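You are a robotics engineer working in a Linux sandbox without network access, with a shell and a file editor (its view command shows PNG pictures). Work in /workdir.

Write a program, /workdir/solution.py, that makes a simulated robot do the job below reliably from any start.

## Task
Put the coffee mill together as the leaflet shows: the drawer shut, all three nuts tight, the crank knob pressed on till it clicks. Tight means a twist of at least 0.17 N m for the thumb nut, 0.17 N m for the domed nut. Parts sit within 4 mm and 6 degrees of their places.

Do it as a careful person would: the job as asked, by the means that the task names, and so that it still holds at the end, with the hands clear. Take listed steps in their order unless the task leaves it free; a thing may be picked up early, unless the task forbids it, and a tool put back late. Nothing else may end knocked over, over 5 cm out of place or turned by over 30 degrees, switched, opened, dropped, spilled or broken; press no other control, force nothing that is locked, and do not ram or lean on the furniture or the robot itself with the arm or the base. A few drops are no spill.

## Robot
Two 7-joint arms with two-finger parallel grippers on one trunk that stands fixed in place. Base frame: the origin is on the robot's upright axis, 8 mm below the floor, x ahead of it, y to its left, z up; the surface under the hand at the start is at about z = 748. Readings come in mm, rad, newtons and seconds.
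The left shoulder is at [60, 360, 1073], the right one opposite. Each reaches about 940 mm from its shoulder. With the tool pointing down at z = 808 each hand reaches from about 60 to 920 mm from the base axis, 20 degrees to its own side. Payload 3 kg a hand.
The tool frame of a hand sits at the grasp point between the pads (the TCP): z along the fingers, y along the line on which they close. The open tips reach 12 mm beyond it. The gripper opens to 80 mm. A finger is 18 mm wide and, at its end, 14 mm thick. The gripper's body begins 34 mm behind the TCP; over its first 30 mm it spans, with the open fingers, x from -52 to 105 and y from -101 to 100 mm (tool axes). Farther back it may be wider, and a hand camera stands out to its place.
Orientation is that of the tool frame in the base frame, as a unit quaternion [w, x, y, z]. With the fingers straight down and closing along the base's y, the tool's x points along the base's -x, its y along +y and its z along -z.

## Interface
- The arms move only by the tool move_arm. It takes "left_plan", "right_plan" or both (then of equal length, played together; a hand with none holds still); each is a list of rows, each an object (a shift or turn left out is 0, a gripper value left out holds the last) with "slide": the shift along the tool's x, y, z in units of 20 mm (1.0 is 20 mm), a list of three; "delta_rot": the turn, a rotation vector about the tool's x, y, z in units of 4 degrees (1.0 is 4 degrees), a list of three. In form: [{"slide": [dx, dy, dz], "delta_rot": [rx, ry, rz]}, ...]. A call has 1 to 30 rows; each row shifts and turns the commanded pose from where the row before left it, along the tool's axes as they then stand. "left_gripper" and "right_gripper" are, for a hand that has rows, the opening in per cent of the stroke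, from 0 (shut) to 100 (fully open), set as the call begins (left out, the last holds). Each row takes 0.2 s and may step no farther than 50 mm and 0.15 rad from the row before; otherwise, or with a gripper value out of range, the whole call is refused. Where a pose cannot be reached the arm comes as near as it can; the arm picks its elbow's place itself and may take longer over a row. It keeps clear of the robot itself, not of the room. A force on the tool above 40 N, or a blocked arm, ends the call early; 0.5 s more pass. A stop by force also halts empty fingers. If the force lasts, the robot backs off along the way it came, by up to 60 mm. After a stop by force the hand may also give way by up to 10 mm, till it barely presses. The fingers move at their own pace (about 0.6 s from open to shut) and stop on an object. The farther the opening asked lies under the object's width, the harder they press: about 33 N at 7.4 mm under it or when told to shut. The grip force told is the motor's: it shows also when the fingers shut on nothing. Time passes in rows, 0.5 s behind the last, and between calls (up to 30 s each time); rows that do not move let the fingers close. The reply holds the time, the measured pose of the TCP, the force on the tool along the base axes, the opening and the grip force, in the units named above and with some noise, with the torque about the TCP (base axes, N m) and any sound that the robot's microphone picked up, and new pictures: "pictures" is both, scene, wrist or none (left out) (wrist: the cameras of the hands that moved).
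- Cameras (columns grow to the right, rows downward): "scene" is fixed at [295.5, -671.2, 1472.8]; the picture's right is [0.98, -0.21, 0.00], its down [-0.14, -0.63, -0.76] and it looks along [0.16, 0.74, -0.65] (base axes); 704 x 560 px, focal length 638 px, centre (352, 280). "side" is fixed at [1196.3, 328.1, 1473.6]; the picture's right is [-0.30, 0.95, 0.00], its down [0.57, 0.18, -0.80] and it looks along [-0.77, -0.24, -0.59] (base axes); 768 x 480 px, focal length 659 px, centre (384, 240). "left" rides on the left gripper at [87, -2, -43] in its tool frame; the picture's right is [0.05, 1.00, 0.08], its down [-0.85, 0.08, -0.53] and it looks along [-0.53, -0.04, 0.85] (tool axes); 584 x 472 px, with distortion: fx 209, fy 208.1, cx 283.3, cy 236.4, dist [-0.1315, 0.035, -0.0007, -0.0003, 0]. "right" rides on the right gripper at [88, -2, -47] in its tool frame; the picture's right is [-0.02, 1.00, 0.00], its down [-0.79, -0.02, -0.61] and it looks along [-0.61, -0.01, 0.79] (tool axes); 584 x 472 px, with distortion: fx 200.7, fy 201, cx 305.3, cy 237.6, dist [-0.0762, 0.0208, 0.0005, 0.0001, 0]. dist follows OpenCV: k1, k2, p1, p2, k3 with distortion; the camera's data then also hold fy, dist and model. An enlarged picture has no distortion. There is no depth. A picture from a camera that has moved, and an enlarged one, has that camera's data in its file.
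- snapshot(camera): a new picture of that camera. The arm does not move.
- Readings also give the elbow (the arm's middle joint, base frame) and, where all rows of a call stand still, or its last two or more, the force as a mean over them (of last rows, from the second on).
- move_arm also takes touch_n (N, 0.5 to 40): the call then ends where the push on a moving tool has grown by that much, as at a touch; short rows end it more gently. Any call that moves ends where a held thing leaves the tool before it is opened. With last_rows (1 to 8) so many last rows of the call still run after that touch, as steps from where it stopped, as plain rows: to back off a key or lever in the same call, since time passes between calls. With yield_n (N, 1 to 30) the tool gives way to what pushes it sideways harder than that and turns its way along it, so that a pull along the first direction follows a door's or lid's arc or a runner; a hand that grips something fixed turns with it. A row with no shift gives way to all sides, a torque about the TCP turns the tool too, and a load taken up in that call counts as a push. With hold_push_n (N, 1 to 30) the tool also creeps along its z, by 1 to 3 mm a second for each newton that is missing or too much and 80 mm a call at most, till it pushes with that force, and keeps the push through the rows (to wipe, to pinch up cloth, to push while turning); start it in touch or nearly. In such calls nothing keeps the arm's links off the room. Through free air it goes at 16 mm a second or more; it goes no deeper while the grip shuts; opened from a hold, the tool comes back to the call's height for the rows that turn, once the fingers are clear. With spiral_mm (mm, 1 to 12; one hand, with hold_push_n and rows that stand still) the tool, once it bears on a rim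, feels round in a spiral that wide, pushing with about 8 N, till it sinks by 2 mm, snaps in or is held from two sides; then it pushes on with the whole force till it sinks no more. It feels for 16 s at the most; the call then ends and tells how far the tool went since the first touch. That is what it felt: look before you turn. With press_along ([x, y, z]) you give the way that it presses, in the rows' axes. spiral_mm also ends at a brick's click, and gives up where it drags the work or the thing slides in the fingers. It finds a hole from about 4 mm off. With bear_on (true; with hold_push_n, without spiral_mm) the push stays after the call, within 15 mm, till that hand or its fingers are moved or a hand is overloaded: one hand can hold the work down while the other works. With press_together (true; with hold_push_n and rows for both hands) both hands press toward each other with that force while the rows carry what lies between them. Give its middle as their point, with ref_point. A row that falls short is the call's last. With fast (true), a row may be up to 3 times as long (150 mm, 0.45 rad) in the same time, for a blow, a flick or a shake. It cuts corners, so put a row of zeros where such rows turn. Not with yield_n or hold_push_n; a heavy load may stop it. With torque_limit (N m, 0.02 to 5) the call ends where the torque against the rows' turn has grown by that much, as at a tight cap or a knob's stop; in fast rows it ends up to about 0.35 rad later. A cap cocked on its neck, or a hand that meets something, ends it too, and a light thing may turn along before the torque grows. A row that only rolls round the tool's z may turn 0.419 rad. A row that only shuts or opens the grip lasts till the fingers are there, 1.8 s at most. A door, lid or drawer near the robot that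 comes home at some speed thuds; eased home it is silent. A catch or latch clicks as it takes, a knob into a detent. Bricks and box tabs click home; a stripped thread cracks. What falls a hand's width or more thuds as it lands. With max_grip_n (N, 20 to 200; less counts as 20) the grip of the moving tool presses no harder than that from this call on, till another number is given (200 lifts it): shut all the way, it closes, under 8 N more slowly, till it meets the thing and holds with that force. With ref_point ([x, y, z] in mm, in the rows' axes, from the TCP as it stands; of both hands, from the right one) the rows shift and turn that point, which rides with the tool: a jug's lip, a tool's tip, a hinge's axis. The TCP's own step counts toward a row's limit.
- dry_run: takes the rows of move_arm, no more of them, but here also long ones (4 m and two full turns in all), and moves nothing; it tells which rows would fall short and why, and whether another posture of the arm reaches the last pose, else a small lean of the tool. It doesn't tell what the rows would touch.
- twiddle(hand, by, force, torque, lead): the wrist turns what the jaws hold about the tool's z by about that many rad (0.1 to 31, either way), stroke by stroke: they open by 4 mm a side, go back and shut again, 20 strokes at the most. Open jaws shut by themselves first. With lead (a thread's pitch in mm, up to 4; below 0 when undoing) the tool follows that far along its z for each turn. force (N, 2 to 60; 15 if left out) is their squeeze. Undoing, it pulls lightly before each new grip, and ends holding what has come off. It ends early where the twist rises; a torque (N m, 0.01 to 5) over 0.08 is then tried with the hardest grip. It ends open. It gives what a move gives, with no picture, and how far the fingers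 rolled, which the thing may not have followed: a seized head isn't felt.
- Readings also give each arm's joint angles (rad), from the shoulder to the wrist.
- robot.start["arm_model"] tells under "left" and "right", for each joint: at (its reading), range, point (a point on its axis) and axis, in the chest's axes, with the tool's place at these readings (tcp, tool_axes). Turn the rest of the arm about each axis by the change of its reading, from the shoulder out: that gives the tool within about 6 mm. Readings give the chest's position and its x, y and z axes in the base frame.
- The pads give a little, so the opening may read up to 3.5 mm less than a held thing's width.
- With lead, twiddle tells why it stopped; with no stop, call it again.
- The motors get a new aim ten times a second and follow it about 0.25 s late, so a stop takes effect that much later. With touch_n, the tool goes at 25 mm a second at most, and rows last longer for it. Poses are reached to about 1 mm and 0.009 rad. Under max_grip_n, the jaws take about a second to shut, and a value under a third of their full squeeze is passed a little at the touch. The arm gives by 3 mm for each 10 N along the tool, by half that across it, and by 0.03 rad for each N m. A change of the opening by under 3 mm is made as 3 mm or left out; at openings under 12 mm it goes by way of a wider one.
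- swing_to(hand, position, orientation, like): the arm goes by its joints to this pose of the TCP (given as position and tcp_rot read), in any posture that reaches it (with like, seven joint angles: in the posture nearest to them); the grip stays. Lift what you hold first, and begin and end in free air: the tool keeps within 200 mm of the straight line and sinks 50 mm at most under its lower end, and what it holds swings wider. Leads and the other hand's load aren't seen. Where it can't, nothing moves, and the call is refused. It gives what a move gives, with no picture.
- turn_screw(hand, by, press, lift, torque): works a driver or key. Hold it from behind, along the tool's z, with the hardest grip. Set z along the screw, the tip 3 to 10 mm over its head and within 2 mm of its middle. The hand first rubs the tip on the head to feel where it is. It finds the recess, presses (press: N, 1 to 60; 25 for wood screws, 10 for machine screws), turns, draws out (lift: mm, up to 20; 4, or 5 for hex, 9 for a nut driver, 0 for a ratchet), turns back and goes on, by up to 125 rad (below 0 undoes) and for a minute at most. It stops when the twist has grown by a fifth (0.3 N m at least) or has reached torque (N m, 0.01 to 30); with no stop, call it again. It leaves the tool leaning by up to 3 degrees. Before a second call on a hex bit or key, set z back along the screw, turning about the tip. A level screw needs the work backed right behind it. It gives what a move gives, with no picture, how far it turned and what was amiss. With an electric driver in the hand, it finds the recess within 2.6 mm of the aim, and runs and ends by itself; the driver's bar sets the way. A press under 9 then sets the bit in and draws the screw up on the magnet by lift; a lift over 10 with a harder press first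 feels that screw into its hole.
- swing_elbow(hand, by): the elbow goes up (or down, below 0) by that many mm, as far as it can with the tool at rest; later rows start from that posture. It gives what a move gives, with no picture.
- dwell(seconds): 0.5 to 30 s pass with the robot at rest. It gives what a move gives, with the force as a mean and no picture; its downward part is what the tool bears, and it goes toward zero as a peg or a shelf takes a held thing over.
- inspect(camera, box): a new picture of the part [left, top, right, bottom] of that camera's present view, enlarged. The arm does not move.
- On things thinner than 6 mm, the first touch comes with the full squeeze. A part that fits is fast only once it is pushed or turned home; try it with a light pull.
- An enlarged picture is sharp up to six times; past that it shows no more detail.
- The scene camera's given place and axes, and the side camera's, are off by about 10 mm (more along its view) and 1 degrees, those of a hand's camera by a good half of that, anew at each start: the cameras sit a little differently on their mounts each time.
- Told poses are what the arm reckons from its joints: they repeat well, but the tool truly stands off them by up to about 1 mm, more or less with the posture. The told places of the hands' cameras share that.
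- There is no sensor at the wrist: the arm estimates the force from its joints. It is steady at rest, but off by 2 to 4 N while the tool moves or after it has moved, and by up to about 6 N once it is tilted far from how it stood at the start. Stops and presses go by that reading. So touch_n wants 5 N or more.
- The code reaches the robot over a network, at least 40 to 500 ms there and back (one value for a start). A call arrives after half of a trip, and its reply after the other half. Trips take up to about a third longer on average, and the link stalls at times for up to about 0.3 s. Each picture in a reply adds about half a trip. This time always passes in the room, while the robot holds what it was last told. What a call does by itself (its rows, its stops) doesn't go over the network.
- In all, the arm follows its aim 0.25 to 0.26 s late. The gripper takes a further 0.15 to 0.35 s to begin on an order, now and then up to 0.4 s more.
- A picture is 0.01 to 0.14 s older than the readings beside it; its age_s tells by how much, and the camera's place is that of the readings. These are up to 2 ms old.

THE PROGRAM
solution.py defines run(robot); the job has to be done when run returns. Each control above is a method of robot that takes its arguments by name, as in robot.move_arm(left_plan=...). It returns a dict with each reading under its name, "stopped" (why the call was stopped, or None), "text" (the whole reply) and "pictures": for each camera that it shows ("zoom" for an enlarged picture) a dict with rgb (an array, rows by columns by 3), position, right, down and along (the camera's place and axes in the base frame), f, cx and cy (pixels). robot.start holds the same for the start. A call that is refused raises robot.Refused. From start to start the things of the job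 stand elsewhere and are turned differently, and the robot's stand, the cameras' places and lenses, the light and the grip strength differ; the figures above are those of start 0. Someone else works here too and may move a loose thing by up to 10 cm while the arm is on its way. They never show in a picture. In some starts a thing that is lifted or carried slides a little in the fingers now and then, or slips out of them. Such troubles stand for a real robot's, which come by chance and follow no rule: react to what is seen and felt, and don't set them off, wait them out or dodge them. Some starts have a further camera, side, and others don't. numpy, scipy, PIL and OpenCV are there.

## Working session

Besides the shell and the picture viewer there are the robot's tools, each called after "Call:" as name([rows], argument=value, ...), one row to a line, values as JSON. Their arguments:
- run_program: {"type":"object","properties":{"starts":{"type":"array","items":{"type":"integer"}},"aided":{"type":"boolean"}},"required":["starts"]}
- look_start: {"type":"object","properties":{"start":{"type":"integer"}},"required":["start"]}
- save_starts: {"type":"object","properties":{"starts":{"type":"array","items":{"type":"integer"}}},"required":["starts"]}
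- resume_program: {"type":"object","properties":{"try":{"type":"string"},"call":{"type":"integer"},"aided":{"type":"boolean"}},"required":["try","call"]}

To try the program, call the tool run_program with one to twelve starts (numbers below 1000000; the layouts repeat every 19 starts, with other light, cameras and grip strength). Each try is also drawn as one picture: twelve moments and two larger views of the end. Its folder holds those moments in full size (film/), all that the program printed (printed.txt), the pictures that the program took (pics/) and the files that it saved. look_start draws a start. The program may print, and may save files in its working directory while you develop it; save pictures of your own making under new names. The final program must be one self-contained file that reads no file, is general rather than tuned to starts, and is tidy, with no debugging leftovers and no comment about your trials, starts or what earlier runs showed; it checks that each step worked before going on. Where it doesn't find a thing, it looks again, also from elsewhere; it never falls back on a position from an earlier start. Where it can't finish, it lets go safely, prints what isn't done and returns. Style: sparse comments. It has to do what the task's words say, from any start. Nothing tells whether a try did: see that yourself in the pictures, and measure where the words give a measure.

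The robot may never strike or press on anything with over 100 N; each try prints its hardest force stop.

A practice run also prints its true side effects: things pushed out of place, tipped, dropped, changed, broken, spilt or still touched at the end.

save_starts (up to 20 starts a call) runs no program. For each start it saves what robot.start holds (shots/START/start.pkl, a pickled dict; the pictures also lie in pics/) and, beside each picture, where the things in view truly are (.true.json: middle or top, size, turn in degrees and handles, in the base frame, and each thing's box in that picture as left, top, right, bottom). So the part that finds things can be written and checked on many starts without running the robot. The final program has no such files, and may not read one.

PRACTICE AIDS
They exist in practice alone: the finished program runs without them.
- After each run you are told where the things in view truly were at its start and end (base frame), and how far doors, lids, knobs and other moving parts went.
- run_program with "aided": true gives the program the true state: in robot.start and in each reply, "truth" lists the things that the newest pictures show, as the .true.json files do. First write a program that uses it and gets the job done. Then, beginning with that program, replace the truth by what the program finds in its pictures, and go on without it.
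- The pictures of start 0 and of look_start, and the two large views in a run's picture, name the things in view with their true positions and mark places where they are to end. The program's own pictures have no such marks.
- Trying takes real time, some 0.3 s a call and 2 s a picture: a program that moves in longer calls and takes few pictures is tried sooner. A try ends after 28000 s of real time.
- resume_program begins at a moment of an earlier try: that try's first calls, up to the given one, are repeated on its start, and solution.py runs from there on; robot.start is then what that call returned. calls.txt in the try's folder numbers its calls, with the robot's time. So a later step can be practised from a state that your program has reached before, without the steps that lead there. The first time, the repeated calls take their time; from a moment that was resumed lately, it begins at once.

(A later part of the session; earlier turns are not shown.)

```bash
cd /workdir && cat src/e_survey.py
```

```text
# ---------------------------------------------------------------- finding things

MILL_FIT, GOOD_FIT, SURE_FIT = 0.34, 0.42, 0.5
LEVEL, PROPPED = [3, 3, 0.05, 0, 0, 5], [3, 3, 4, 5, 5, 5]
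WORKSPACE = (240, 960, -560, 720)
LARGEST_FIRST = ['drawer', 'hopper', 'bridge', 'rest', 'crank', 'lid', 'lid', 'ring', 'holder', 'spindle', 'setting ring',
                 'knob', 'sleeve', 'domed nut', 'thumb nut', 'thumb nut']

# T: the pose at which the mesh meets this one view; pads: whether it is the mesh of the hand's own pads
Sighting = namedtuple('Sighting', 'arm view mesh T pads')


def around(point, reach):
    return point[0] - reach, point[0] + reach, point[1] - reach, point[1] + reach


class Survey(Bench):
    def scan(self, arm):
        """Six enlarged pictures that cover the table under and before the hand."""
        eye = (arm.T @ arm.camera)[:3, 3]
        ground = shift(*eye[:2], self.table) @ turn(EZ, lean_and_yaw(arm.T)[1])
        return arm, [arm.look(apply(ground, oblong(*ahead, *aside, 0) * (eye[2] - self.table)))
                     for ahead in ((-0.22, 0.26), (0.2, 0.76), (0.7, 1.5)) for aside in ((-0.56, 0.03), (-0.03, 0.56))]

    def edge_map(self, arm, tiles):
        tiles = [arm.view(*tile.source) for tile in tiles]
        ground = shift(*tiles[0].eye[:2], self.table) @ turn(EZ, lean_and_yaw(tiles[0].source[1])[1])
        return EdgeMap(mosaic(tiles, apply(ground, oblong(-0.28, 1.5, -0.66, 0.66, 0) * (tiles[0].eye[2] - self.table))))

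    def spot_case(self, maps):
        mesh, best = case_mesh(), (0.0, None)
        stances = [shift(z=self.table) @ turn(EZ, yaw) for yaw in np.arange(0, 180, 4.5)]
        for edges in maps:
            for score, T in search(mesh, stances, [edges], WORKSPACE, 5, 2):
                T, quality = fit(mesh, T, [edges.view], [5, 5, 15, 1, 1, 3], 6)
                print('   case?', round(score, 2), round(quality, 2), T[:2, 3])  #DEV
                if min(quality, score) > GOOD_FIT and quality + score > best[0]:
                    best = quality + score, shift(*T[:2, 3], self.table) @ turn(EZ, yaw_of(T))
        return best[1]

    def sight_case(self, arm, view):
        mesh, T = case_mesh(), self.case.T
        edges = EdgeMap(mosaic([view], apply(T, oblong(-200, 200, -200, 200, 0)), 450))
        T = search(mesh, [pose((0, 0, self.table + z), T) for z in (-12, 0, 12)], [edges], around(T[:3, 3], 80), 3, 1)[0][1]
        return Sighting(arm, view, mesh, fit(mesh, T, [view], [5, 5, 10, 0.5, 0.5, 3], 4)[0], False)

    def sight_pads(self, arm, view):
        mesh, (_, tool) = pads_mesh(view.source[2]), view.blockers.pop()
        fits = [fit(mesh, tool @ shift(z=z), [view], [1, 1, 2, 0, 0, 0.5], 2, axes=tool) for z in range(-15, 16, 3)]
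        return Sighting(arm, view, mesh, best_fit(fits)[0], True)

    def calibrate(self, sightings):
        """Finds the mill's scale, the case's pose and what each arm's told poses are off by, so that all sightings agree."""
        matches = [Match(s.mesh, s.T, s.view, s.view.blockers, 3.0) for s in sightings]
        eyes = [camera_pose(s.view.source[0]) for s in sightings]
        prior = np.r_[30, 30, 30, 5, 3, [4, 4, 9, 0.8, 0.8, 0.8, 0.5, 0.5, 0.6, 0.5, 0.5] * 2]

        def state(x):
            errors = {arm: (pose(d[6:9]), shift(*d[9:]), nudge(np.eye(4), d)) for arm, d in zip(self.arms, x[5:].reshape(2, -1))}
            return nudge(self.case.T, np.r_[x[:3], 0, 0, x[3]]), 1 + x[4] / 100, errors

        def place(x):
            case, scale, errors = state(x)
            out = []
            for s, match, eye in zip(sightings, matches, eyes):
                drift, offset, mount = errors[s.arm]
                points = apply(drift @ s.view.source[1] @ offset, match.points) if s.pads else apply(case, match.points * scale)
                out.append(match.across(s.view.project(points, drift @ eye @ mount)))
            return out

        x = settle(matches, place, np.zeros(len(prior)), prior, [200, 60, 15, 4, 2, 1.3, 1.0])
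        quality = [match.pull(at, 1.2)[1].mean() for match, at in zip(matches, place(x))]
        print('calib', x[4], x[5:16], x[16:], np.array(quality))  #DEV
        if sorted(quality)[1] < GOOD_FIT:
            raise Trouble('the views of the case do not agree')
        self.case.T, scale, errors = state(x)
        self.table = self.case.T[2, 3]
        self.set_scale(scale)
        for arm in self.arms:
            arm.drift, arm.offset, arm.mount = errors[arm]

    def measure_up(self):
        """Looks at the case and at the pads with both hands and calibrates by them; gives a scan from over the case."""
        sightings, scans = [], []
        for arm in sorted(self.arms, key=lambda arm: -norm(arm.shoulder - self.case.middle)):
            way = (self.case.middle - arm.shoulder)[:2]
            places = [[*(arm.shoulder[:2] + unit(way) * r), 0] for r in np.arange(np.clip(norm(way), 400, 680), 330, -20)]
            x, y, _ = next((p for p in places if self.berth(self.other(arm), p) is not None), places[-1])
            for yaw, height in ((-75, 285), (0, 285), (75, 285), (0, 410)):
                self.travel(arm, tool_pose((x, y, self.table + height), arm.bearing((x, y)) + yaw), 80)
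                view = arm.look(apply(self.case.T, lathe((110, 0), (105, 95), (70, 170)).V))
                sightings.append(self.sight_case(arm, view))
            scans.append(self.scan(arm))
        self.calibrate(sightings)
        for arm in self.arms:
            for opening, y0, y1 in ((80, 36, 54), (80, -54, -36), (24, -25, 25)):
                if abs(arm.width - opening) > 2:
                    arm.fingers(opening)
                sightings.append(self.sight_pads(arm, arm.look(apply(arm.T, block(-11, 11, y0, y1, -13, 20).V))))
        self.calibrate(sightings)
        return scans

    def vantage(self, points, places, but=None):
        """Takes a free hand to one of the places, turned so that its camera sees the points; tells which."""
        cloud, solids, options = self.cloud(), self.solids(points.mean(0), but), []
        for arm in (arm for arm in self.arms if not arm.load):
            for k, p in enumerate(places):
                for twist in range(-120, 121, 40):
                    T = arm.drawn_in(tool_pose(p, arm.easy_yaw(p) + twist), 50)
                    x, y, z = apply(inv(T @ arm.camera), points).T
                    seen = (np.abs(x) < z) & (y > -0.9 * z) & (y < 0.38 * z) & ~hidden(points, (T @ arm.camera)[:3, 3], solids)
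                    cost = arm.strain(T) - 10 * seen.mean() + 0.5 * k + norm(T[:3, 3] - p) / 100 + arm.miss(T)[0] / 800
                    options.append((cost, arm, T))
        for cost, arm, T in sorted(options, key=lambda option: option[0]):
            if cost < np.inf and self.room(arm, T, 80, cloud) > 22 and self.reaches(arm, T):
                self.travel(arm, T, 80)
                return arm
        raise Trouble('found no place to look from')

    def find_front(self):
        """Turns the case's model so that its front is the side with the bright plate."""
        if self.case.T[0, 1] < 0:
            self.case.T = self.case.T @ turn(EZ, 180)
        x, z = np.mgrid[-38:39:2, 65:72:2].reshape(2, -1)
        strip = apply(self.case.T, np.c_[x, 0 * x - CASE_FRONT, z] * self.scale)
        arm = self.vantage(strip, apply(self.case.T, [[0, -130, 250], [0, -170, 320]]), self.case)
        view = arm.look(self.case.corners())
        light = sample(view.rgb, view.project(strip))[:, :2].mean(1) + 5
        ratio = np.percentile(light[np.abs(x) < 21], 65) / np.percentile(light[np.abs(x) > 27], 65)
        print('front', round(ratio, 2), apply(inv(self.case.T), view.eye)); trace_fit(self.case.mesh, self.case.T, self.case.T, [view], [], ratio)  #DEV
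        if ratio < 1.3:
            self.case.T = self.case.T @ turn(EZ, 180)

    def resting(self, thing, tilt, height=0.0):
        """The pose of a thing that lies on the table with that tilt, its middle over the base's origin."""
        x, y, _ = apply(tilt, thing.mesh.corners().mean(0))
        return shift(-x, -y, self.table + height - apply(tilt, thing.mesh.V)[:, 2].min()) @ tilt

    def lies(self, thing):
        """The usual ways for a thing to lie, and the others."""
        upright = [self.resting(thing, np.eye(4), z) for z in (0, REST_TOP)]
        tipped = [self.resting(thing, tilt) for tilt in TIPPED.get(thing.kind, [])]
        if thing.kind in ('knob', 'holder') or thing.kind == 'spindle' and self.ground is not None:
            return upright[:1] + tipped[:1], tipped[1:]
        return upright if thing.kind == 'bridge' else upright[:1], tipped

    def candidates(self, thing, maps, area, lies):
        """Where the thing may be, as (pose, quality), if it lies in one of the given ways."""
        mesh, stances, found = thing.mesh, [], []
        step = np.clip(np.ptp(mesh.V, axis=0)[:2].min() / 12, 2, 4).round()
        for T in lies:
            n = TURNS.get(thing.kind, ROUND) if abs(T[2, 2]) > 0.999 else 1
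            radius = norm(apply(T, mesh.V)[:, :2], axis=1).max()
            yaws = [0] if n == ROUND else np.arange(0, 360 / n, np.degrees(1.6 * step / radius))
            stances += [turn(EZ, yaw) @ T for yaw in yaws]
        for _, T in search(mesh, stances, maps, area, step, 8) if stances else []:
            views = [m.view for m in maps if m.view.inside(m.view.project(apply(T, mesh.corners().mean(0))))]
            found += [self.judge(thing, T, views, [3, 3, 0.3, 0, 0, 6], 4)] if views else []
        return sorted(found, key=lambda f: -f[1])

    def judge(self, thing, T, views, prior, reach):
        """The pose of a thing near T, and how much what lies there looks like it."""
        T, quality = self.refit(thing, views, prior, reach, T)
        points = apply(T, thing.mesh.cloud()[::3])
        others, colours = self.solids(points.mean(0), thing), [np.zeros((1, 3))]
        for view in views:
            pixels = view.project(points[~hidden(points, view.eye, others + view.blockers)])
            colours.append(sample(view.rgb, pixels[view.inside(pixels)]))
        r, g, b = np.log(np.median(np.vstack(colours), axis=0) + 8.0)
        colour = np.array([r - g, g - b, (r + g + b) / 3])
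        off_colour = norm(colour - np.clip(colour, *STUFF.get(thing.kind, WOOD)))
        overlap = max(other.encloses(points).mean() for other in self.things if other is not thing)
        unseen = 1 - max(map(len, colours)) / len(points)
        return T, quality - min(0.4 * off_colour, 0.2) - 0.5 * max(overlap - 0.4, 0) - max(unseen - 0.55, 0)

    def recognise(self, thing, views):
        """Corrects a loose thing's pose by close views; tells whether it is there."""
        T, quality = self.judge(thing, thing.T, views, LEVEL, 5)
        if quality < 0.6:
            reverse = pose(thing.middle) @ turn(EZ, 180) @ pose(-thing.middle) @ thing.T
            best = best_fit(self.judge(thing, start, views, prior, 4) for start, prior in
                            ((reverse, LEVEL), (thing.T, PROPPED), (shift(z=4) @ thing.T, PROPPED)))
            print('    else', ps(best[0]), round(best[1], 2))  #DEV
            T, quality = best if best[1] > quality + 0.08 else (T, quality)
        rival = 0.0
        if thing.kind in LOOK_ALIKE:
            own, rival = (fit(self.meshes[kind], T, views, LEVEL, 3)[1] for kind in (thing.kind, LOOK_ALIKE[thing.kind]))
            rival -= own
        print('  see', thing.kind, ps(T), round(quality, 2), round(rival, 2))  #DEV
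        if quality < GOOD_FIT or rival > 0:
            return False
        thing.T = T
        return True

    def look_at(self, thing):
        x, y, z = thing.middle
        arm = self.vantage(thing.corners(), [(x, y, z + h) for h in (130, 220, 310)], thing)
        return arm.look(thing.corners(10))

    def single_out(self, thing, found):
        """Takes the best of the candidates if it is plainly the thing; else looks at them more closely."""
        def apart(A, B):
            return min(norm(apply(A @ S - B, thing.mesh.corners()), axis=1).max() for S in thing.turns()) > 16

        found = [f for k, f in enumerate(found) if f[1] > 0.3 and all(apart(f[0], T) for T, _ in found[:k])]
        print(' find', thing.kind, [(f[0][:2, 3].round().tolist(), round(float(f[1]), 2)) for f in found[:3]])  #DEV
        before = thing.T
        for T, quality in found[:4]:
            thing.T = T
            rivals = [q for _, q in found if q > quality - 0.05]
            wanted = LARGEST_FIRST.count(thing.kind) - sum(t.kind == thing.kind and t is not thing for t in self.things)
            sure = quality > SURE_FIT and len(rivals) <= wanted and thing.kind != 'domed nut'
            if sure or thing.kind not in self.grips:
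                return True
            views = [self.look_at(thing)]
            alike = [P for P, _ in found if norm(apply(P - T, thing.mesh.corners().mean(0))) < 25]
            thing.T = best_fit(self.judge(thing, P, views, LEVEL, 5) for P in alike)[0]
            if self.recognise(thing, views):
                return True
        thing.T = before
        return False

    def find_leaflet(self, maps):
        stances = [shift(z=self.table) @ turn(EZ, yaw) for yaw in np.arange(-125, -55, 2.5)]
        views, found = [m.view for m in maps], []
        for width in range(380, 470, 11):
            bars, solid = leaflet_meshes(width)
            rim = bars[0] + bars[1] + bars[2]
            for _, T in search(rim, stances, maps, (620, 940, -360, 600), 5, 2):
                T = fit(rim, T, views, [5, 5, 1, 0, 0, 2], 6, [self.case.solid])[0]
                quality = np.mean([fit(bar, T, views, [3, 1, 0, 0, 0, 0], 3, [self.case.solid], T)[1] for bar in bars])
                found.append((quality, Thing('leaflet', solid, T)))
        quality, leaflet = max(found, key=lambda f: f[0], default=(0, None))
        print('leaflet', round(quality, 2), leaflet and leaflet.middle)  #DEV
        self.things += [leaflet] if quality > 0.25 else []

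    def find_parts(self, maps):
        self.find_leaflet(self.covered(maps, self.things))
        missing = []
        for kind in LARGEST_FIRST:
            thing = Thing(kind, self.meshes[kind], np.eye(4))
            found = self.candidates(thing, self.covered(maps, self.things[-1:]), WORKSPACE, self.lies(thing)[0])
            (self.things if self.single_out(thing, found) else missing).append(thing)
        for thing in missing:
            if thing.kind in self.grips:
                self.find_anywhere(thing)
                self.things.append(thing)

    def covered(self, maps, things):
        for edges in maps:
            for thing in things:
                edges.cover(thing.solid)
        return maps

    def sweep(self, x, height):
        """Scans from three places across the table."""
        scans = []
        for y in self.middle + np.array([-320, 0, 320]) * np.copysign(1, self.middle):
            arm = min(self.arms, key=lambda arm: abs(arm.shoulder[1] - y))
            self.travel(arm, tool_pose((x, y, self.table + height), 0), None if arm.load else 80)
            scans.append(self.scan(arm))
        return scans

    def find_anywhere(self, thing):
        for x, height in ((420, 390), (620, 390)):
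            if self.find_in(thing, self.sweep(x, height), WORKSPACE):
                return
        raise Trouble(f'the {thing.kind} is nowhere to be seen')

    def find_in(self, thing, scans, area):
        maps = self.covered([self.edge_map(*scan) for scan in scans], [t for t in self.things if t is not thing])
        usual, unusual = self.lies(thing)
        found = self.candidates(thing, maps, area, usual)
        found += [(T, quality - 0.04) for T, quality in self.candidates(thing, maps, area, unusual)]
        return self.single_out(thing, sorted(found, key=lambda f: -f[1]))

    def find_again(self, thing):
        self.roomy, (x, y, _) = False, thing.middle
        arm = self.vantage(oblong(*around((x, y), 90), self.table + 20), [(x, y, self.table + 360)], thing)
        scan, area = self.scan(arm), around((x, y), 160)
        if thing is self.case:
            stances = [pose((0, 0, thing.T[2, 3]), thing.T) @ turn(EZ, yaw) for yaw in range(-88, 89, 4)]
            for _, T in search(self.mill_mesh(), stances, [self.edge_map(*scan)], area, 4, 1):
                self.shift_mill(T)
            self.sight_mill([arm.look(thing.corners(30))], 6)
        elif not self.find_on_mill(thing) and not self.find_in(thing, [scan], area):
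            self.find_anywhere(thing)

    def find_on_mill(self, thing):
        starts, thing.guesses = [self.case.T @ T for T in thing.guesses], []
        if not starts:
            return False
        thing.T = starts[len(starts) // 2]
        views = [self.look_at(thing)]
        thing.T, quality = best_fit(self.refit(thing, views, PROPPED, 4, T) for T in starts)
        print('  on mill?', ps(inv(self.case.T) @ thing.T), round(quality, 2))  #DEV
        return quality > SURE_FIT

    def sight_mill(self, views, reach=2.0, moves=(np.eye(4),), least=0.0):
        """Corrects the pose of the mill as a whole, if the views show it off by at least that much."""
        mesh, prior = self.mill_mesh(), [reach, reach, 0.5, 0, 0, reach / 2]
        T, quality = best_fit(fit(mesh, self.case.T @ move, views, prior, reach) for move in moves)
        print('  mill', ps(inv(self.case.T) @ T), round(quality, 2))  #DEV
        if quality < MILL_FIT:
            raise Trouble('the mill is not where it was', self.case)
        if not self.case.near(T, least):
            self.shift_mill(T)

    def survey(self):
        for arm in self.arms:
            arm.move(shift(z=max(self.table + 360 - arm.T[2, 3], 1)) @ arm.T, rest=0)
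        self.things, scans = [], []
        for x in (395, 560):
            scans += self.sweep(x, 408)
            T = self.spot_case([self.edge_map(*scan) for scan in scans[-3:]])
            if T is not None:
                break
        else:
            raise Trouble('the case is nowhere to be seen')
        self.case = Thing('case', self.meshes['case'], T)
        self.things = [self.case]
        scans += self.measure_up()
        self.find_parts([self.edge_map(*scan) for scan in scans])
        self.find_front()
        self.ground = cv2.convexHull(np.float32(self.cloud()[:, :2]))
```

```bash
cd /workdir && cat src/d_arm.py src/f_hands.py
```

```text
# ---------------------------------------------------------------- arms

DOWN = pose(R=np.diag([-1.0, 1.0, -1.0]))
TIP, SPAN = 12.0, 712.0
STILL = {'slide': [0.0, 0.0, 0.0]}
WRIST_BOX = np.array([[-70, 88, -120, 120, -70, 62]])
FOREARM_BOX = np.array([[-300, 0, -120, 120, -58, 58]])


class Trouble(Exception):
    """A step did not work; the things named with it may no longer be where they were."""

    def __init__(self, message, *things):
        super().__init__(message)
        self.things = things


def hand_boxes(width):
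    """The hand as boxes (x0, x1, y0, y1, z0, z1) in the tool frame."""
    w = width / 2
    finger = np.array([[-5.5, 5.5, w, w + 13.8, 9, TIP], [-8.8, 8.8, w, w + 14.2, -5, 9.5],
                       [-9.5, 9.5, w + 7, w + 22, -12, -5], [-10, 10, w + 12, w + 29, -19, -12],
                       [-10.5, 10.5, w + 15, w + 36, -35, -19]])
    other = finger[:, [0, 1, 3, 2, 4, 5]] * [1, 1, -1, -1, 1, 1]
    body = [[-21, 21, -102, 102, -56, -34], [-27, 27, -103, 103, -76, -56], [-33, 33, -112, 112, -130, -76],
            [-53, -20, -19, 19, -90, -36], [70, 110, -20, 18, -82, -38], [30, 80, -9, 7, -104, -62],
            [-62, 62, -85, 85, -165, -110], [-55, 55, -55, 55, -260, -165]]
    return np.vstack([finger, other, body])


def pads_mesh(width):
    def face(y):
        half = np.array([[5.4, y, 12.25], [7.7, y, 10.9], [8.77, y, 8.5], [8.77, y, -5.2]])
        return np.vstack([half, half[::-1] * [-1, 1, 1]])

    pad = loft([face(width / 2), face(width / 2 + 9.45)])
    return pad + pad.moved(turn(EZ, 180))


def hand_mesh(width):
    """What the hand hides from its own camera, with a little to spare."""
    w = width / 2 - 0.25
    finger = (loft([oblong(-11, 11, w + 9, w + 42, -36), oblong(-11, 11, w + 10, w + 39, -24),
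                    oblong(-9.5, 9.5, w + 7, w + 17, -5)]) + block(-9.2, 9.2, w, w + 15, -5.8, 11))
    return finger + finger.moved(turn(EZ, 180)) + block(-19, 22, -104, 104, -100, -32.5)


def tool_pose(p, yaw, lean=(0.0, 0.0, 0.0)):
    return pose(p, rot(lean)) @ turn(EZ, yaw) @ DOWN


def lean_and_yaw(T):
    down = -T[:3, 2]
    lean = unit(np.cross(EZ, down)) * np.radians(angle(EZ, down))
    return lean, yaw_of(pose(R=rot(-lean)) @ T @ DOWN)


def drawn_back(T, way):
    """The tool's pose moved upward in the plane of the pads."""
    return pose(way * unit(EZ - T[2, 1] * T[:3, 1])) @ T


def between(A, B, step, step_turn=0.13):
    """Poses along the straight way from A (left out) to B."""
    d, r = B[:3, 3] - A[:3, 3], rotvec(B[:3, :3] @ A[:3, :3].T)
    n = int(max(1, np.ceil(norm(d) / step), np.ceil(norm(r) / step_turn)))
    return [pose(A[:3, 3] + d * t, rot(r * t) @ A[:3, :3]) for t in np.arange(1, n + 1) / n]


class Arm:
    def __init__(self, robot, side):
        self.robot, self.side = robot, side
        self.sign = 1 if side == 'left' else -1
        model = robot.start['arm_model'][side]
        self.chest = pose(robot.start['chest position'], np.array(robot.start['chest axes']).T)
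        self.q_at, self.limits = np.array(model['at']), np.array(model['range'])
        self.pivots, self.axes = np.array(model['point']), unit(np.array(model['axis']))
        self.tool_at = pose(model['tcp'], np.array(model['tool_axes']).T)
        self.shoulder = apply(self.chest, self.pivots[0])
        # what the told poses are off by: in base axes, in the tool's and in the camera's
        self.drift = self.offset = self.mount = np.eye(4)
        self.read(robot.start)
        self.aim = self.T
        self.lens = robot.start['pictures'].get(side) or robot.snapshot(camera=side)['pictures'][side]
        self.bracket = inv(self.T) @ camera_pose(self.lens)
        self.load = self.grip = self.hold = self.bias = None

    def read(self, reply):
        w, x, y, z = reply[self.side + '_tcp_rot']
        self.told = pose(reply[self.side + '_position'], Rotation.from_quat([x, y, z, w]).as_matrix())
        self.q = np.array(reply[self.side + '_joint angles'])
        self.elbow = np.array(reply[self.side + '_elbow'])
        self.force = np.array(reply[self.side + '_ft_force'])
        self.torque = np.array(reply[self.side + '_torque'])
        self.width = reply[self.side + '_grip_width']
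        self.squeeze = reply[self.side + '_finger_force']
        self.stopped, self.text = reply['stopped'], reply['text']
        trace_reply(self, reply)  #DEV

    @property
    def T(self):
        return self.drift @ self.told @ self.offset

    @property
    def camera(self):
        """The camera's pose in the tool frame."""
        return inv(self.offset) @ self.bracket @ self.mount

    def chain(self, q):
        T, pivots, axes = self.chest, [], []
        for pivot, axis, a in zip(self.pivots, self.axes, q - self.q_at):
            pivots.append(apply(T, pivot))
            axes.append(T[:3, :3] @ axis)
            R = rot(axis * a)
            T = T @ pose(pivot - R @ pivot, R)
        return T @ self.tool_at, np.array(pivots), np.array(axes)

    def bearing(self, p):
        return np.degrees(np.arctan2(p[1] - self.shoulder[1], p[0] - self.shoulder[0]))

    def easy_yaw(self, p):
        """The hand's yaw at p with the last joint in the middle of its range."""
        return self.bearing(p) + self.sign * np.degrees(self.limits[6].mean())

    def twist(self, T):
        return wrap(lean_and_yaw(T)[1] - self.easy_yaw(apply(T, [0, 0, -200])))

    def wrist(self, T):
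        """The wrist's frame with the tool at T: x toward the hand, z as the tool's."""
        flange, z = apply(T, [0, 0, -207]), T[:3, 2]
        y = unit(np.cross(z, (flange - self.shoulder) * [1, 1, 0]))
        return pose(flange, np.c_[np.cross(y, z), y, z]) @ shift(-88)

    def bulk(self, T, opening):
        """The hand, the wrist and the forearm, as (boxes, pose)."""
        wrist = self.wrist(T)
        back = self.shoulder - wrist[:3, 3]
        bend = np.arccos(np.clip((393 ** 2 + back @ back - 327 ** 2) / (2 * 393 * norm(back)), -1, 1))
        rise = 90 - angle(back, EZ) + np.degrees(bend)
        forearm = pose(wrist[:3, 3]) @ turn(EZ, self.bearing(wrist[:3, 3])) @ turn(EY, rise)
        return [(hand_boxes(opening), T), (WRIST_BOX, wrist), (FOREARM_BOX, forearm)]

    def strain(self, T):
        """How awkward it is to hold the tool at T; infinite where it is plainly out of reach."""
        flange = apply(T, [0, 0, -207]) - self.shoulder
        ahead = flange * [1, 1, 0]
        wrist = flange - 88 * unit(ahead - (ahead @ T[:3, 2]) * T[:3, 2])
        span, twist, lean = norm(wrist), abs(self.twist(T)), angle(-T[:3, 2], EZ)
        if not 235 < span < SPAN or norm(wrist[:2]) < 200 or twist > 140 or lean > 53:
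            return np.inf
        return (twist / 100) ** 4 + ((span - 460) / 215) ** 8 + lean / 8

    def drawn_in(self, T, spare=5.0):
        """T moved level toward the shoulder as far as the arm needs to reach it."""
        wrist = self.wrist(T)[:3, 3] - self.shoulder
        excess = norm(wrist[:2]) - np.sqrt(max((SPAN - spare) ** 2 - wrist[2] ** 2, 0))
        return pose(-max(excess, 0) * unit(wrist * [1, 1, 0])) @ T

    def posture(self, T):
        """Joint angles, elbow up and well inside their ranges, that reach T; None if there are none."""
        q = np.array([-self.sign * np.radians(self.bearing(T[:3, 3])), 0.4, 0, 1.9, 0, 0.85,
                      self.limits[6].mean() + self.sign * np.radians(self.twist(T))])
        ease = np.array([1, 1, 0.25, 1, 1, 1, 1])
        for _ in range(25):
            at, pivots, axes = self.chain(q)
            error = np.r_[(T[:3, 3] - at[:3, 3]) / 300, cv2.Rodrigues(T[:3, :3] @ at[:3, :3].T)[0].ravel()]
            if norm(error) < 3e-3:
                spare = np.minimum(q - self.limits[:, 0], self.limits[:, 1] - q)
                return q if (spare > [0.15, 0.1, 0.15, 0.12, 0.2, 0.2, 0.3]).all() and q[3] > 0.65 else None
            J = np.vstack([np.cross(axes, at[:3, 3] - pivots).T / 300, axes.T]) * ease
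            step = ease * (J.T @ np.linalg.solve(J @ J.T + 2e-3 * np.eye(6), error))
            q = q + step * min(1.0, 0.5 / np.abs(step).max())
        return None

    def arc(self, A, B):
        """Poses from A to B that go round the arm's column and keep the last joint inside its range."""
        def state(T):
            yaw = self.easy_yaw(apply(T, [0, 0, -200])) + self.twist(T)
            return np.r_[self.bearing(T[:3, 3]), norm((T[:3, 3] - self.shoulder)[:2]), T[2, 3], yaw, lean_and_yaw(T)[0]]

        a, b = state(A), state(B)
        way = np.hypot(norm((b - a)[1:3]), np.radians(b[0] - a[0]) * max(a[1], b[1]))
        n = int(max(way / 36, (abs(b[3] - a[3]) + np.degrees(norm((b - a)[4:]))) / 7.5)) + 1
        column = shift(*self.shoulder[:2])
        return [tool_pose(apply(column @ turn(EZ, s[0]), [s[1], 0, s[2]]), s[3], s[4:])
                for s in np.linspace(a, b, n + 1)[1:]]

    def rows(self, rows, grip=None, **options):
        if grip is not None:
            options[self.side + '_gripper'] = float(np.clip(grip / 0.8, 0, 100))
        self.read(self.robot.move_arm(**{self.side + '_plan': rows}, **options))

    def follow(self, poses, rest=1, **options):
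        """Moves through the poses; tells whether it got to the end without a stop."""
        rows = []
        for T in poses:
            step = self.offset @ inv(self.aim) @ T @ inv(self.offset)
            step[:3, 3] = step[:3, 3].round(1)  # the robot takes shifts in tenths of a millimetre
            rows.append({'slide': (step[:3, 3] / 20).tolist(), 'delta_rot': (np.degrees(rotvec(step)) / 4).tolist()})
            self.aim = pose((self.aim @ inv(self.offset) @ step @ self.offset)[:3, 3], T)
        rows += [STILL] * rest
        for k in range(0, len(rows), 30):
            self.rows(rows[k:k + 30], **options)
            if self.stopped or 'out of reach' in self.text:
                self.aim = self.T
                return False
        return True

    def go(self, poses, **options):
        """Moves through free air."""
        if not self.follow(poses, **options) and (self.stopped or self.miss(poses[-1])[0] > 3):
            raise Trouble(f'the {self.side} arm stopped: {self.stopped or "out of reach"}')

    def move(self, T, step=30.0, **options):
        self.go(between(self.aim, T, step), **options)

    def miss(self, T):
        return norm(T[:3, 3] - self.T[:3, 3]), np.degrees(norm(rotvec(inv(T) @ self.T)))

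    def home_in(self, T, within=0.35, point=(0, 0, 0), tries=4):
        """Small corrections in free air, till a point that rides with the tool is where T puts it."""
        for k in range(tries):
            error = apply(T, point) - apply(self.T, point)
            if norm(error * [1, 1, 0.5]) < within and self.miss(T)[1] < 0.6:
                break
            self.aim = pose(error * (0.3 if k else 0.0)) @ self.T
            self.move(T)

    def touch(self, T, force=8.0, step=1.0):
        """Moves toward T; tells whether it met something on the way."""
        return not self.follow(between(self.aim, T, step), touch_n=force)

    def fingers(self, width):
        self.rows([STILL] * 2, grip=width, max_grip_n=200)

    def holds_load(self):
        return self.width > max(self.grip.width - 5, 0.4 * self.grip.width)

    def raise_elbow(self):
        aside = (self.elbow - self.shoulder) @ self.wrist(self.T)[:3, 1]
        if abs(aside) > 110:
            try:
                self.read(self.robot.swing_elbow(hand=self.side, by=250))
            except self.robot.Refused:
                return
            print('  elbow', self.side, round(aside), round((self.elbow - self.shoulder) @ self.wrist(self.T)[:3, 1]), self.q, self.miss(self.aim))  #DEV
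            self.aim = self.T

    def look(self, points):
        """An enlarged picture from the hand's camera that takes in the points."""
        lens = self.lens
        size = np.array(lens['rgb'].shape[1::-1])
        X = apply(inv(self.T @ self.camera), points)
        X = np.c_[np.clip(X[:, :2] / np.maximum(X[:, 2:], 1.0), -1.6, 1.6), np.ones(len(X))]
        K = np.array([[lens['f'], 0, lens['cx']], [0, lens.get('fy', lens['f']), lens['cy']], [0, 0, 1]])
        pixels = cv2.projectPoints(X, np.zeros(3), np.zeros(3), K, np.array(lens.get('dist', [0.0] * 5), float))[0][:, 0]
        lo, hi = np.clip([pixels.min(0), pixels.max(0)], 0, size)
        half = size / 2 * np.clip(((hi - lo) / size).max(), 1 / 6, 1)
        middle = np.clip((lo + hi) / 2, half, size - half)
        box = [int(round(v)) for v in (*(middle - half), *(middle + half))]
        reply = self.robot.inspect(camera=self.side, box=box)
        trace_picture(self, reply)  #DEV
        return self.view(reply['pictures']['zoom'], self.told, self.width)

    def view(self, picture, told, width):
        view = View(picture, [(hand_mesh(width), self.drift @ told @ self.offset)])
        view.T, view.source = self.drift @ view.T @ self.mount, (picture, told, width)
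        return view


# ---------------------------------------------------------------- taking and putting down

def pair(picks, places):
    """The cheapest way to take a thing and put it down with one arm and grip."""
    ways = [(a, b) for b in places for a in picks if a.arm is b.arm and a.grip is b.grip]
    return min(ways, key=lambda way: way[0].cost + way[1].cost, default=None)


def cheapest(holds, count=None):
    return sorted(holds, key=lambda hold: hold.cost)[:count]


def short_of(fitting, way):
    """The part's pose on the case when it has that far still to go."""
    return pose(way * (-EY if fitting.kind == 'drawer' else EZ)) @ fitting.seat


class Handler(Survey):
    def take(self, thing, hold, lift=25.0):
        arm, G = hold.arm, hold.grip.G
        if arm.load is thing:
            return
        print('take', thing.kind, arm.side, round(hold.cost, 1), 'lean', round(angle(-(hold.T @ G)[:3, 2], EZ)), 'open', round(hold.opening - hold.grip.width), now())  #DEV
        thing.T, views = hold.T, []
        over = max(thing.cloud()[:, 2].max() - (thing.T @ G)[2, 3] + TIP + 6, 14)
        self.travel(arm, shift(z=60) @ drawn_back(thing.T @ G, over), hold.opening)
        for margin in (14, 6):
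            views.append(arm.look(thing.corners(margin)))
            if not self.recognise(thing, views[-1:]):
                raise Trouble(f'the {thing.kind} is not where it was', thing)
            if not thing.near(hold.T):
                raise Trouble(f'the {thing.kind} lies otherwise than it seemed to')
            thing.T = self.refit(thing, views, [1, 1, 0.5 * (len(views) - 1), 0, 0, 1], 1.2)[0]
            arm.move(drawn_back(thing.T @ G, over), 12)
        T = thing.T @ G
        if arm.touch(T, 10, 3) and arm.miss(T)[0] > 2:
            raise Trouble(f'the fingers met something by the {thing.kind}', thing)
        arm.home_in(T, tries=2)
        arm.fingers(0)
        print('  width', arm.width, round(hold.grip.width, 1), arm.squeeze, 'z', round(thing.cloud()[:, 2].min() - self.table, 1))  #DEV
        if abs(arm.width - hold.grip.width) > 2.5 or arm.width < 0.5:
            raise Trouble(f'the fingers missed the {thing.kind}', thing)
        arm.load, arm.grip, arm.hold, arm.bias = thing, hold.grip, inv(arm.T) @ thing.T, np.eye(4)
        if np.ptp(thing.mesh.V, axis=0).max() < 45:
            self.gauge_hold(arm)
        arm.move(shift(z=lift) @ arm.aim, 6)
        if thing.kind == 'drawer' and box_gap(thing.mesh.box(), thing.T, self.case.cloud()) < 10:
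            arm.move(pose(20 * unit((thing.middle - self.case.middle) * [1, 1, 0])) @ arm.aim, 6)

    def fit_load(self, arm, view, slip=np.eye(4)):
        return self.refit(arm.load, [view], (0.8, 0.5, 0.6, 0.3, 3, 2), 3, arm.T @ slip @ arm.hold @ inv(arm.bias), arm.T)

    def gauge_hold(self, arm):
        """Finds what one view of a small load is off by, while the table still bears it."""
        thing = arm.load
        view = arm.look(thing.corners(6))
        thing.T = self.refit(thing, [view], [1, 1, 0, 0, 0, 2], 2)[0]
        arm.hold = inv(arm.T) @ thing.T
        arm.bias = inv(self.fit_load(arm, view)[0]) @ thing.T
        print('  bias', ps(arm.bias))  #DEV

    def check_hold(self, arm):
        """Finds how the load sits in the fingers."""
        thing = arm.load
        thing.T = arm.T @ arm.hold
        view = arm.look(thing.corners(6))
        T, quality = self.fit_load(arm, view)
        if quality < SURE_FIT:
            slips = [shift(z=z) @ turn(EY, pitch) for z in (0, 4) for pitch in (-24, -10, 0, 10, 24)]
            best = best_fit(self.fit_load(arm, view, slip) for slip in slips)
            T, quality = best if best[1] > quality + 0.05 else (T, quality)
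        print('  inhand', ps(inv(thing.T) @ T @ arm.bias), round(quality, 2), arm.width, 'vs grip', ps(inv(arm.T) @ T @ arm.bias @ arm.grip.G))  #DEV
        if quality < MILL_FIT or not arm.holds_load():
            raise Trouble(f'the {thing.kind} has slipped', thing)
        thing.T = T @ arm.bias
        arm.hold = inv(arm.T) @ thing.T
        if angle(arm.hold[:3, 2], inv(arm.grip.G)[:3, 2]) > 9:
            arm.grip = Grip(inv(arm.hold), arm.grip.width, 0.0, False)
            raise Trouble(f'the {thing.kind} has turned in the fingers')

    def let_go(self, arm, opening):
        arm.load.T, arm.load = arm.T @ arm.hold, None
        arm.fingers(opening)
        arm.aim = arm.T
        arm.move(drawn_back(arm.T, 35), 8)

    def set_down(self, hold):
        arm, thing = hold.arm, hold.arm.load
        T = hold.T @ inv(arm.hold)
        arm.touch(shift(z=4) @ T, step=4) or arm.touch(shift(z=-2.5) @ T)
        height = arm.T[2, 3] - T[2, 3]
        print('  set down', ps(inv(hold.T) @ arm.T @ arm.hold))  #DEV
        if height > 5 and thing is not self.case:
            raise Trouble(f'something lies where the {thing.kind} was to go')
        self.let_go(arm, hold.opening)
        thing.T = hold.T

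    def carry(self, thing, pick, place):
        print('carry', thing.kind, 'to', ps(place.T))  #DEV
        self.take(thing, pick)
        self.travel(place.arm, shift(z=25) @ place.T @ inv(place.arm.hold))
        self.check_hold(place.arm)
        place.arm.move(shift(z=18) @ place.T @ inv(place.arm.hold))
        self.set_down(place)
        if all(abs(angle(place.T[:3, 2], EZ) - angle(lie[:3, 2], EZ)) > 2 for lie in self.lies(thing)[0]):
            self.find_again(thing)

    def claimed(self, site, points, margin):
        """Which points are in the way of the case as it goes to the site, and which in the drawer's way there."""
        def within(T, a, y0, y1):
            x, y, _ = apply(inv(T), points).T / self.scale
            return (np.abs(x) < a + margin) & (y > y0 - margin) & (y < y1 + margin)

        swept = np.zeros(len(points), bool)
        if not self.case.near(site):
            for T in between(self.case.T, site, 30, 0.3):
                swept |= within(T, 74, -66, 66)
        return swept, within(site, 47, -200, 0) | within(site, 118, -310, -70) & (points[:, 2] > self.table + 62)

    def grown(self, site, count=None):
        """Points on the mill as it will stand at the site with so many of its parts, and on all that stays."""
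        parts = [apply(site @ self.sized(f.seat), self.meshes[f.kind].cloud()) for f in LEAFLET[:count]]
        return np.vstack([apply(site, self.case.mesh.cloud()), *parts, self.cloud(*self.mill(), *self.loose())])

    def picks(self, thing):
        held = [Hold(0.0, arm, arm.grip, thing.T, 0.0) for arm in self.arms if arm.load is thing]
        return held or cheapest(self.holds(thing, thing.T))

    def places(self, thing, fitting, site, cloud=None):
        """The holds from which the thing can be fitted."""
        exact = [grip for grip in self.grips[thing.kind] if grip.exact]
        goal, entry = (site @ self.sized(short_of(fitting, way)) for way in (fitting.release, fitting.depth + 10))
        for hold in self.holds(thing, goal, exact, cloud=cloud):
            if self.reaches(hold.arm, entry @ inv(goal) @ hold.T @ hold.grip.G):
                yield hold

    def in_the_way(self, thing, points, margin):
        swept, before = self.claimed(self.site, points, margin)
        return swept if thing.kind == 'drawer' or self.part('drawer').seated else swept | before

    def spots(self, thing, cloud, *teams):
        """Free places on the table that an arm of each team reaches, the handiest first."""
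        grid = np.mgrid[WORKSPACE[0]:WORKSPACE[1]:12, WORKSPACE[2]:WORKSPACE[3]:12].reshape(2, -1).T.astype(float)
        size = np.ptp(thing.mesh.V, axis=0)[:2].min() / 2
        free = cKDTree(cloud[:, :2]).query(grid)[0] - size
        tall = cKDTree(cloud[cloud[:, 2] > self.table + 55, :2]).query(grid)[0]
        cost = 80 / np.clip(free, 1, 60) + 300 / np.clip(tall, 1, 130) + norm(grid - thing.middle[:2], axis=1) / 300
        for arms in teams:
            cost += np.min([((norm(grid - arm.shoulder[:2], axis=1) - 550) / 190) ** 8 for arm in arms], 0)
        usable = (free > 8) & ~self.in_the_way(thing, np.c_[grid, 0 * free], size + 20)
        found = []
        for p in grid[usable][np.argsort(cost[usable])]:
            if cv2.pointPolygonTest(self.ground, p, True) > 30 and all(norm(p - other) > 60 for other in found):
                found.append(p)
        return found[:12]

    def overturn(self, thing, picks):
        """A way to turn a tipped thing as far toward upright as a hand can, for it to fall on from there."""
        spots = {arm: self.spots(thing, self.cloud(thing), [arm])[:2] for arm in self.arms}
        ways = [(max(angle(-pick.grip.G[:3, 2], EZ) - lean, 0), pick) for pick in picks for lean in (15, 25, 35, 45, 50)]
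        for tilt, pick in sorted(ways, key=lambda way: way[0] + way[1].cost):
            lies = [shift(*spot) @ turn(EZ, yaw) @ self.resting(thing, turn(EY, tilt))
                    for spot in spots[pick.arm] for yaw in range(0, 360, 45)]
            places = cheapest(hold for T in lies for hold in self.holds(thing, T, [pick.grip], [pick.arm]))
            if places:
                return pick, places[0]
        raise Trouble(f'found no way to turn the {thing.kind} over')

    def detour(self, thing, picks, places):
        """A way to put the thing where it can be taken with a grip that suits its place."""
        if thing.tipped():
            return self.overturn(thing, picks)
        later = np.vstack([self.cloud(thing, *self.mill()), self.grown(self.site)])
        cloud = np.vstack([later, self.case.cloud()])
        lying = thing.kind in ('knob', 'spindle') and all(angle(-h.grip.G[:3, 2], EZ) > 38 for h in picks)
        lie, yaws = self.lies(thing)[0][lying], range(0, 360 if lying else 360 // len(thing.turns()), 30)
        picks, places = ([h for arm in self.arms for h in cheapest((h for h in holds if h.arm is arm), 4)]
                         for holds in (picks, places))
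        for spot in self.spots(thing, cloud, {h.arm for h in picks}, {h.arm for h in places}) if picks and places else []:
            ways = []
            for T in (shift(*spot) @ turn(EZ, yaw) @ lie for yaw in yaws):
                if box_gap(thing.mesh.box(), T, cloud) > 9 and not self.in_the_way(thing, apply(T, thing.mesh.cloud()), 17).any():
                    then = pair([h for b in places for h in self.holds(thing, T, [b.grip], [b.arm], later)], places)
                    first = then and pair(picks, [h for a in picks for h in self.holds(thing, T, [a.grip], [a.arm])])
                    ways += [first + then] if first else []
            if ways:
                return min(ways, key=lambda way: sum(h.cost for h in way))[:2]
        raise Trouble(f'found no way to take the {thing.kind}')

    def put_aside(self, thing, picks):
        fitting = next(f for f in LEAFLET if f.kind == thing.kind)
        places = self.places(thing, fitting, self.site, self.grown(self.site, LEAFLET.index(fitting)))
        self.carry(thing, *self.detour(thing, picks, list(places)))

    def unload(self, but=None):
        for arm in self.arms:
            if arm.load and arm.load is not but:
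                self.put_aside(arm.load, self.picks(arm.load))

    def uncover(self, thing):
        """Clears away what lies on the thing or keeps the fingers from it; gives the ways to take it."""
        self.unload(thing)
        picks, tree = self.picks(thing), cKDTree(thing.cloud()[:, :2])
        others = [(tree.query(t.cloud()[:, :2])[0], t) for t in self.loose() if t is not thing and t.kind != 'spindle']
        for gaps, other in sorted(others, key=lambda o: o[0].min()) if not any(arm.load for arm in self.arms) else []:
            lies_on = (gaps < 2.5).mean() > 0.05 and other.middle[2] > thing.middle[2]
            if lies_on or not picks and gaps.min() < 40:
                self.put_aside(other, self.picks(other))
                picks = self.picks(thing)
        return picks

    def fetch(self, thing, fitting):
        """Takes the thing with a grip from which it can be fitted."""
        for _ in range(6):
            picks, places = self.uncover(thing), list(self.places(thing, fitting, self.case.T))
            way = pair(picks, places)
            if way:
                self.take(thing, way[0])
                return way[1]
            self.carry(thing, *self.detour(thing, picks, places))
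        raise Trouble(f'found no way to take the {thing.kind}')
```

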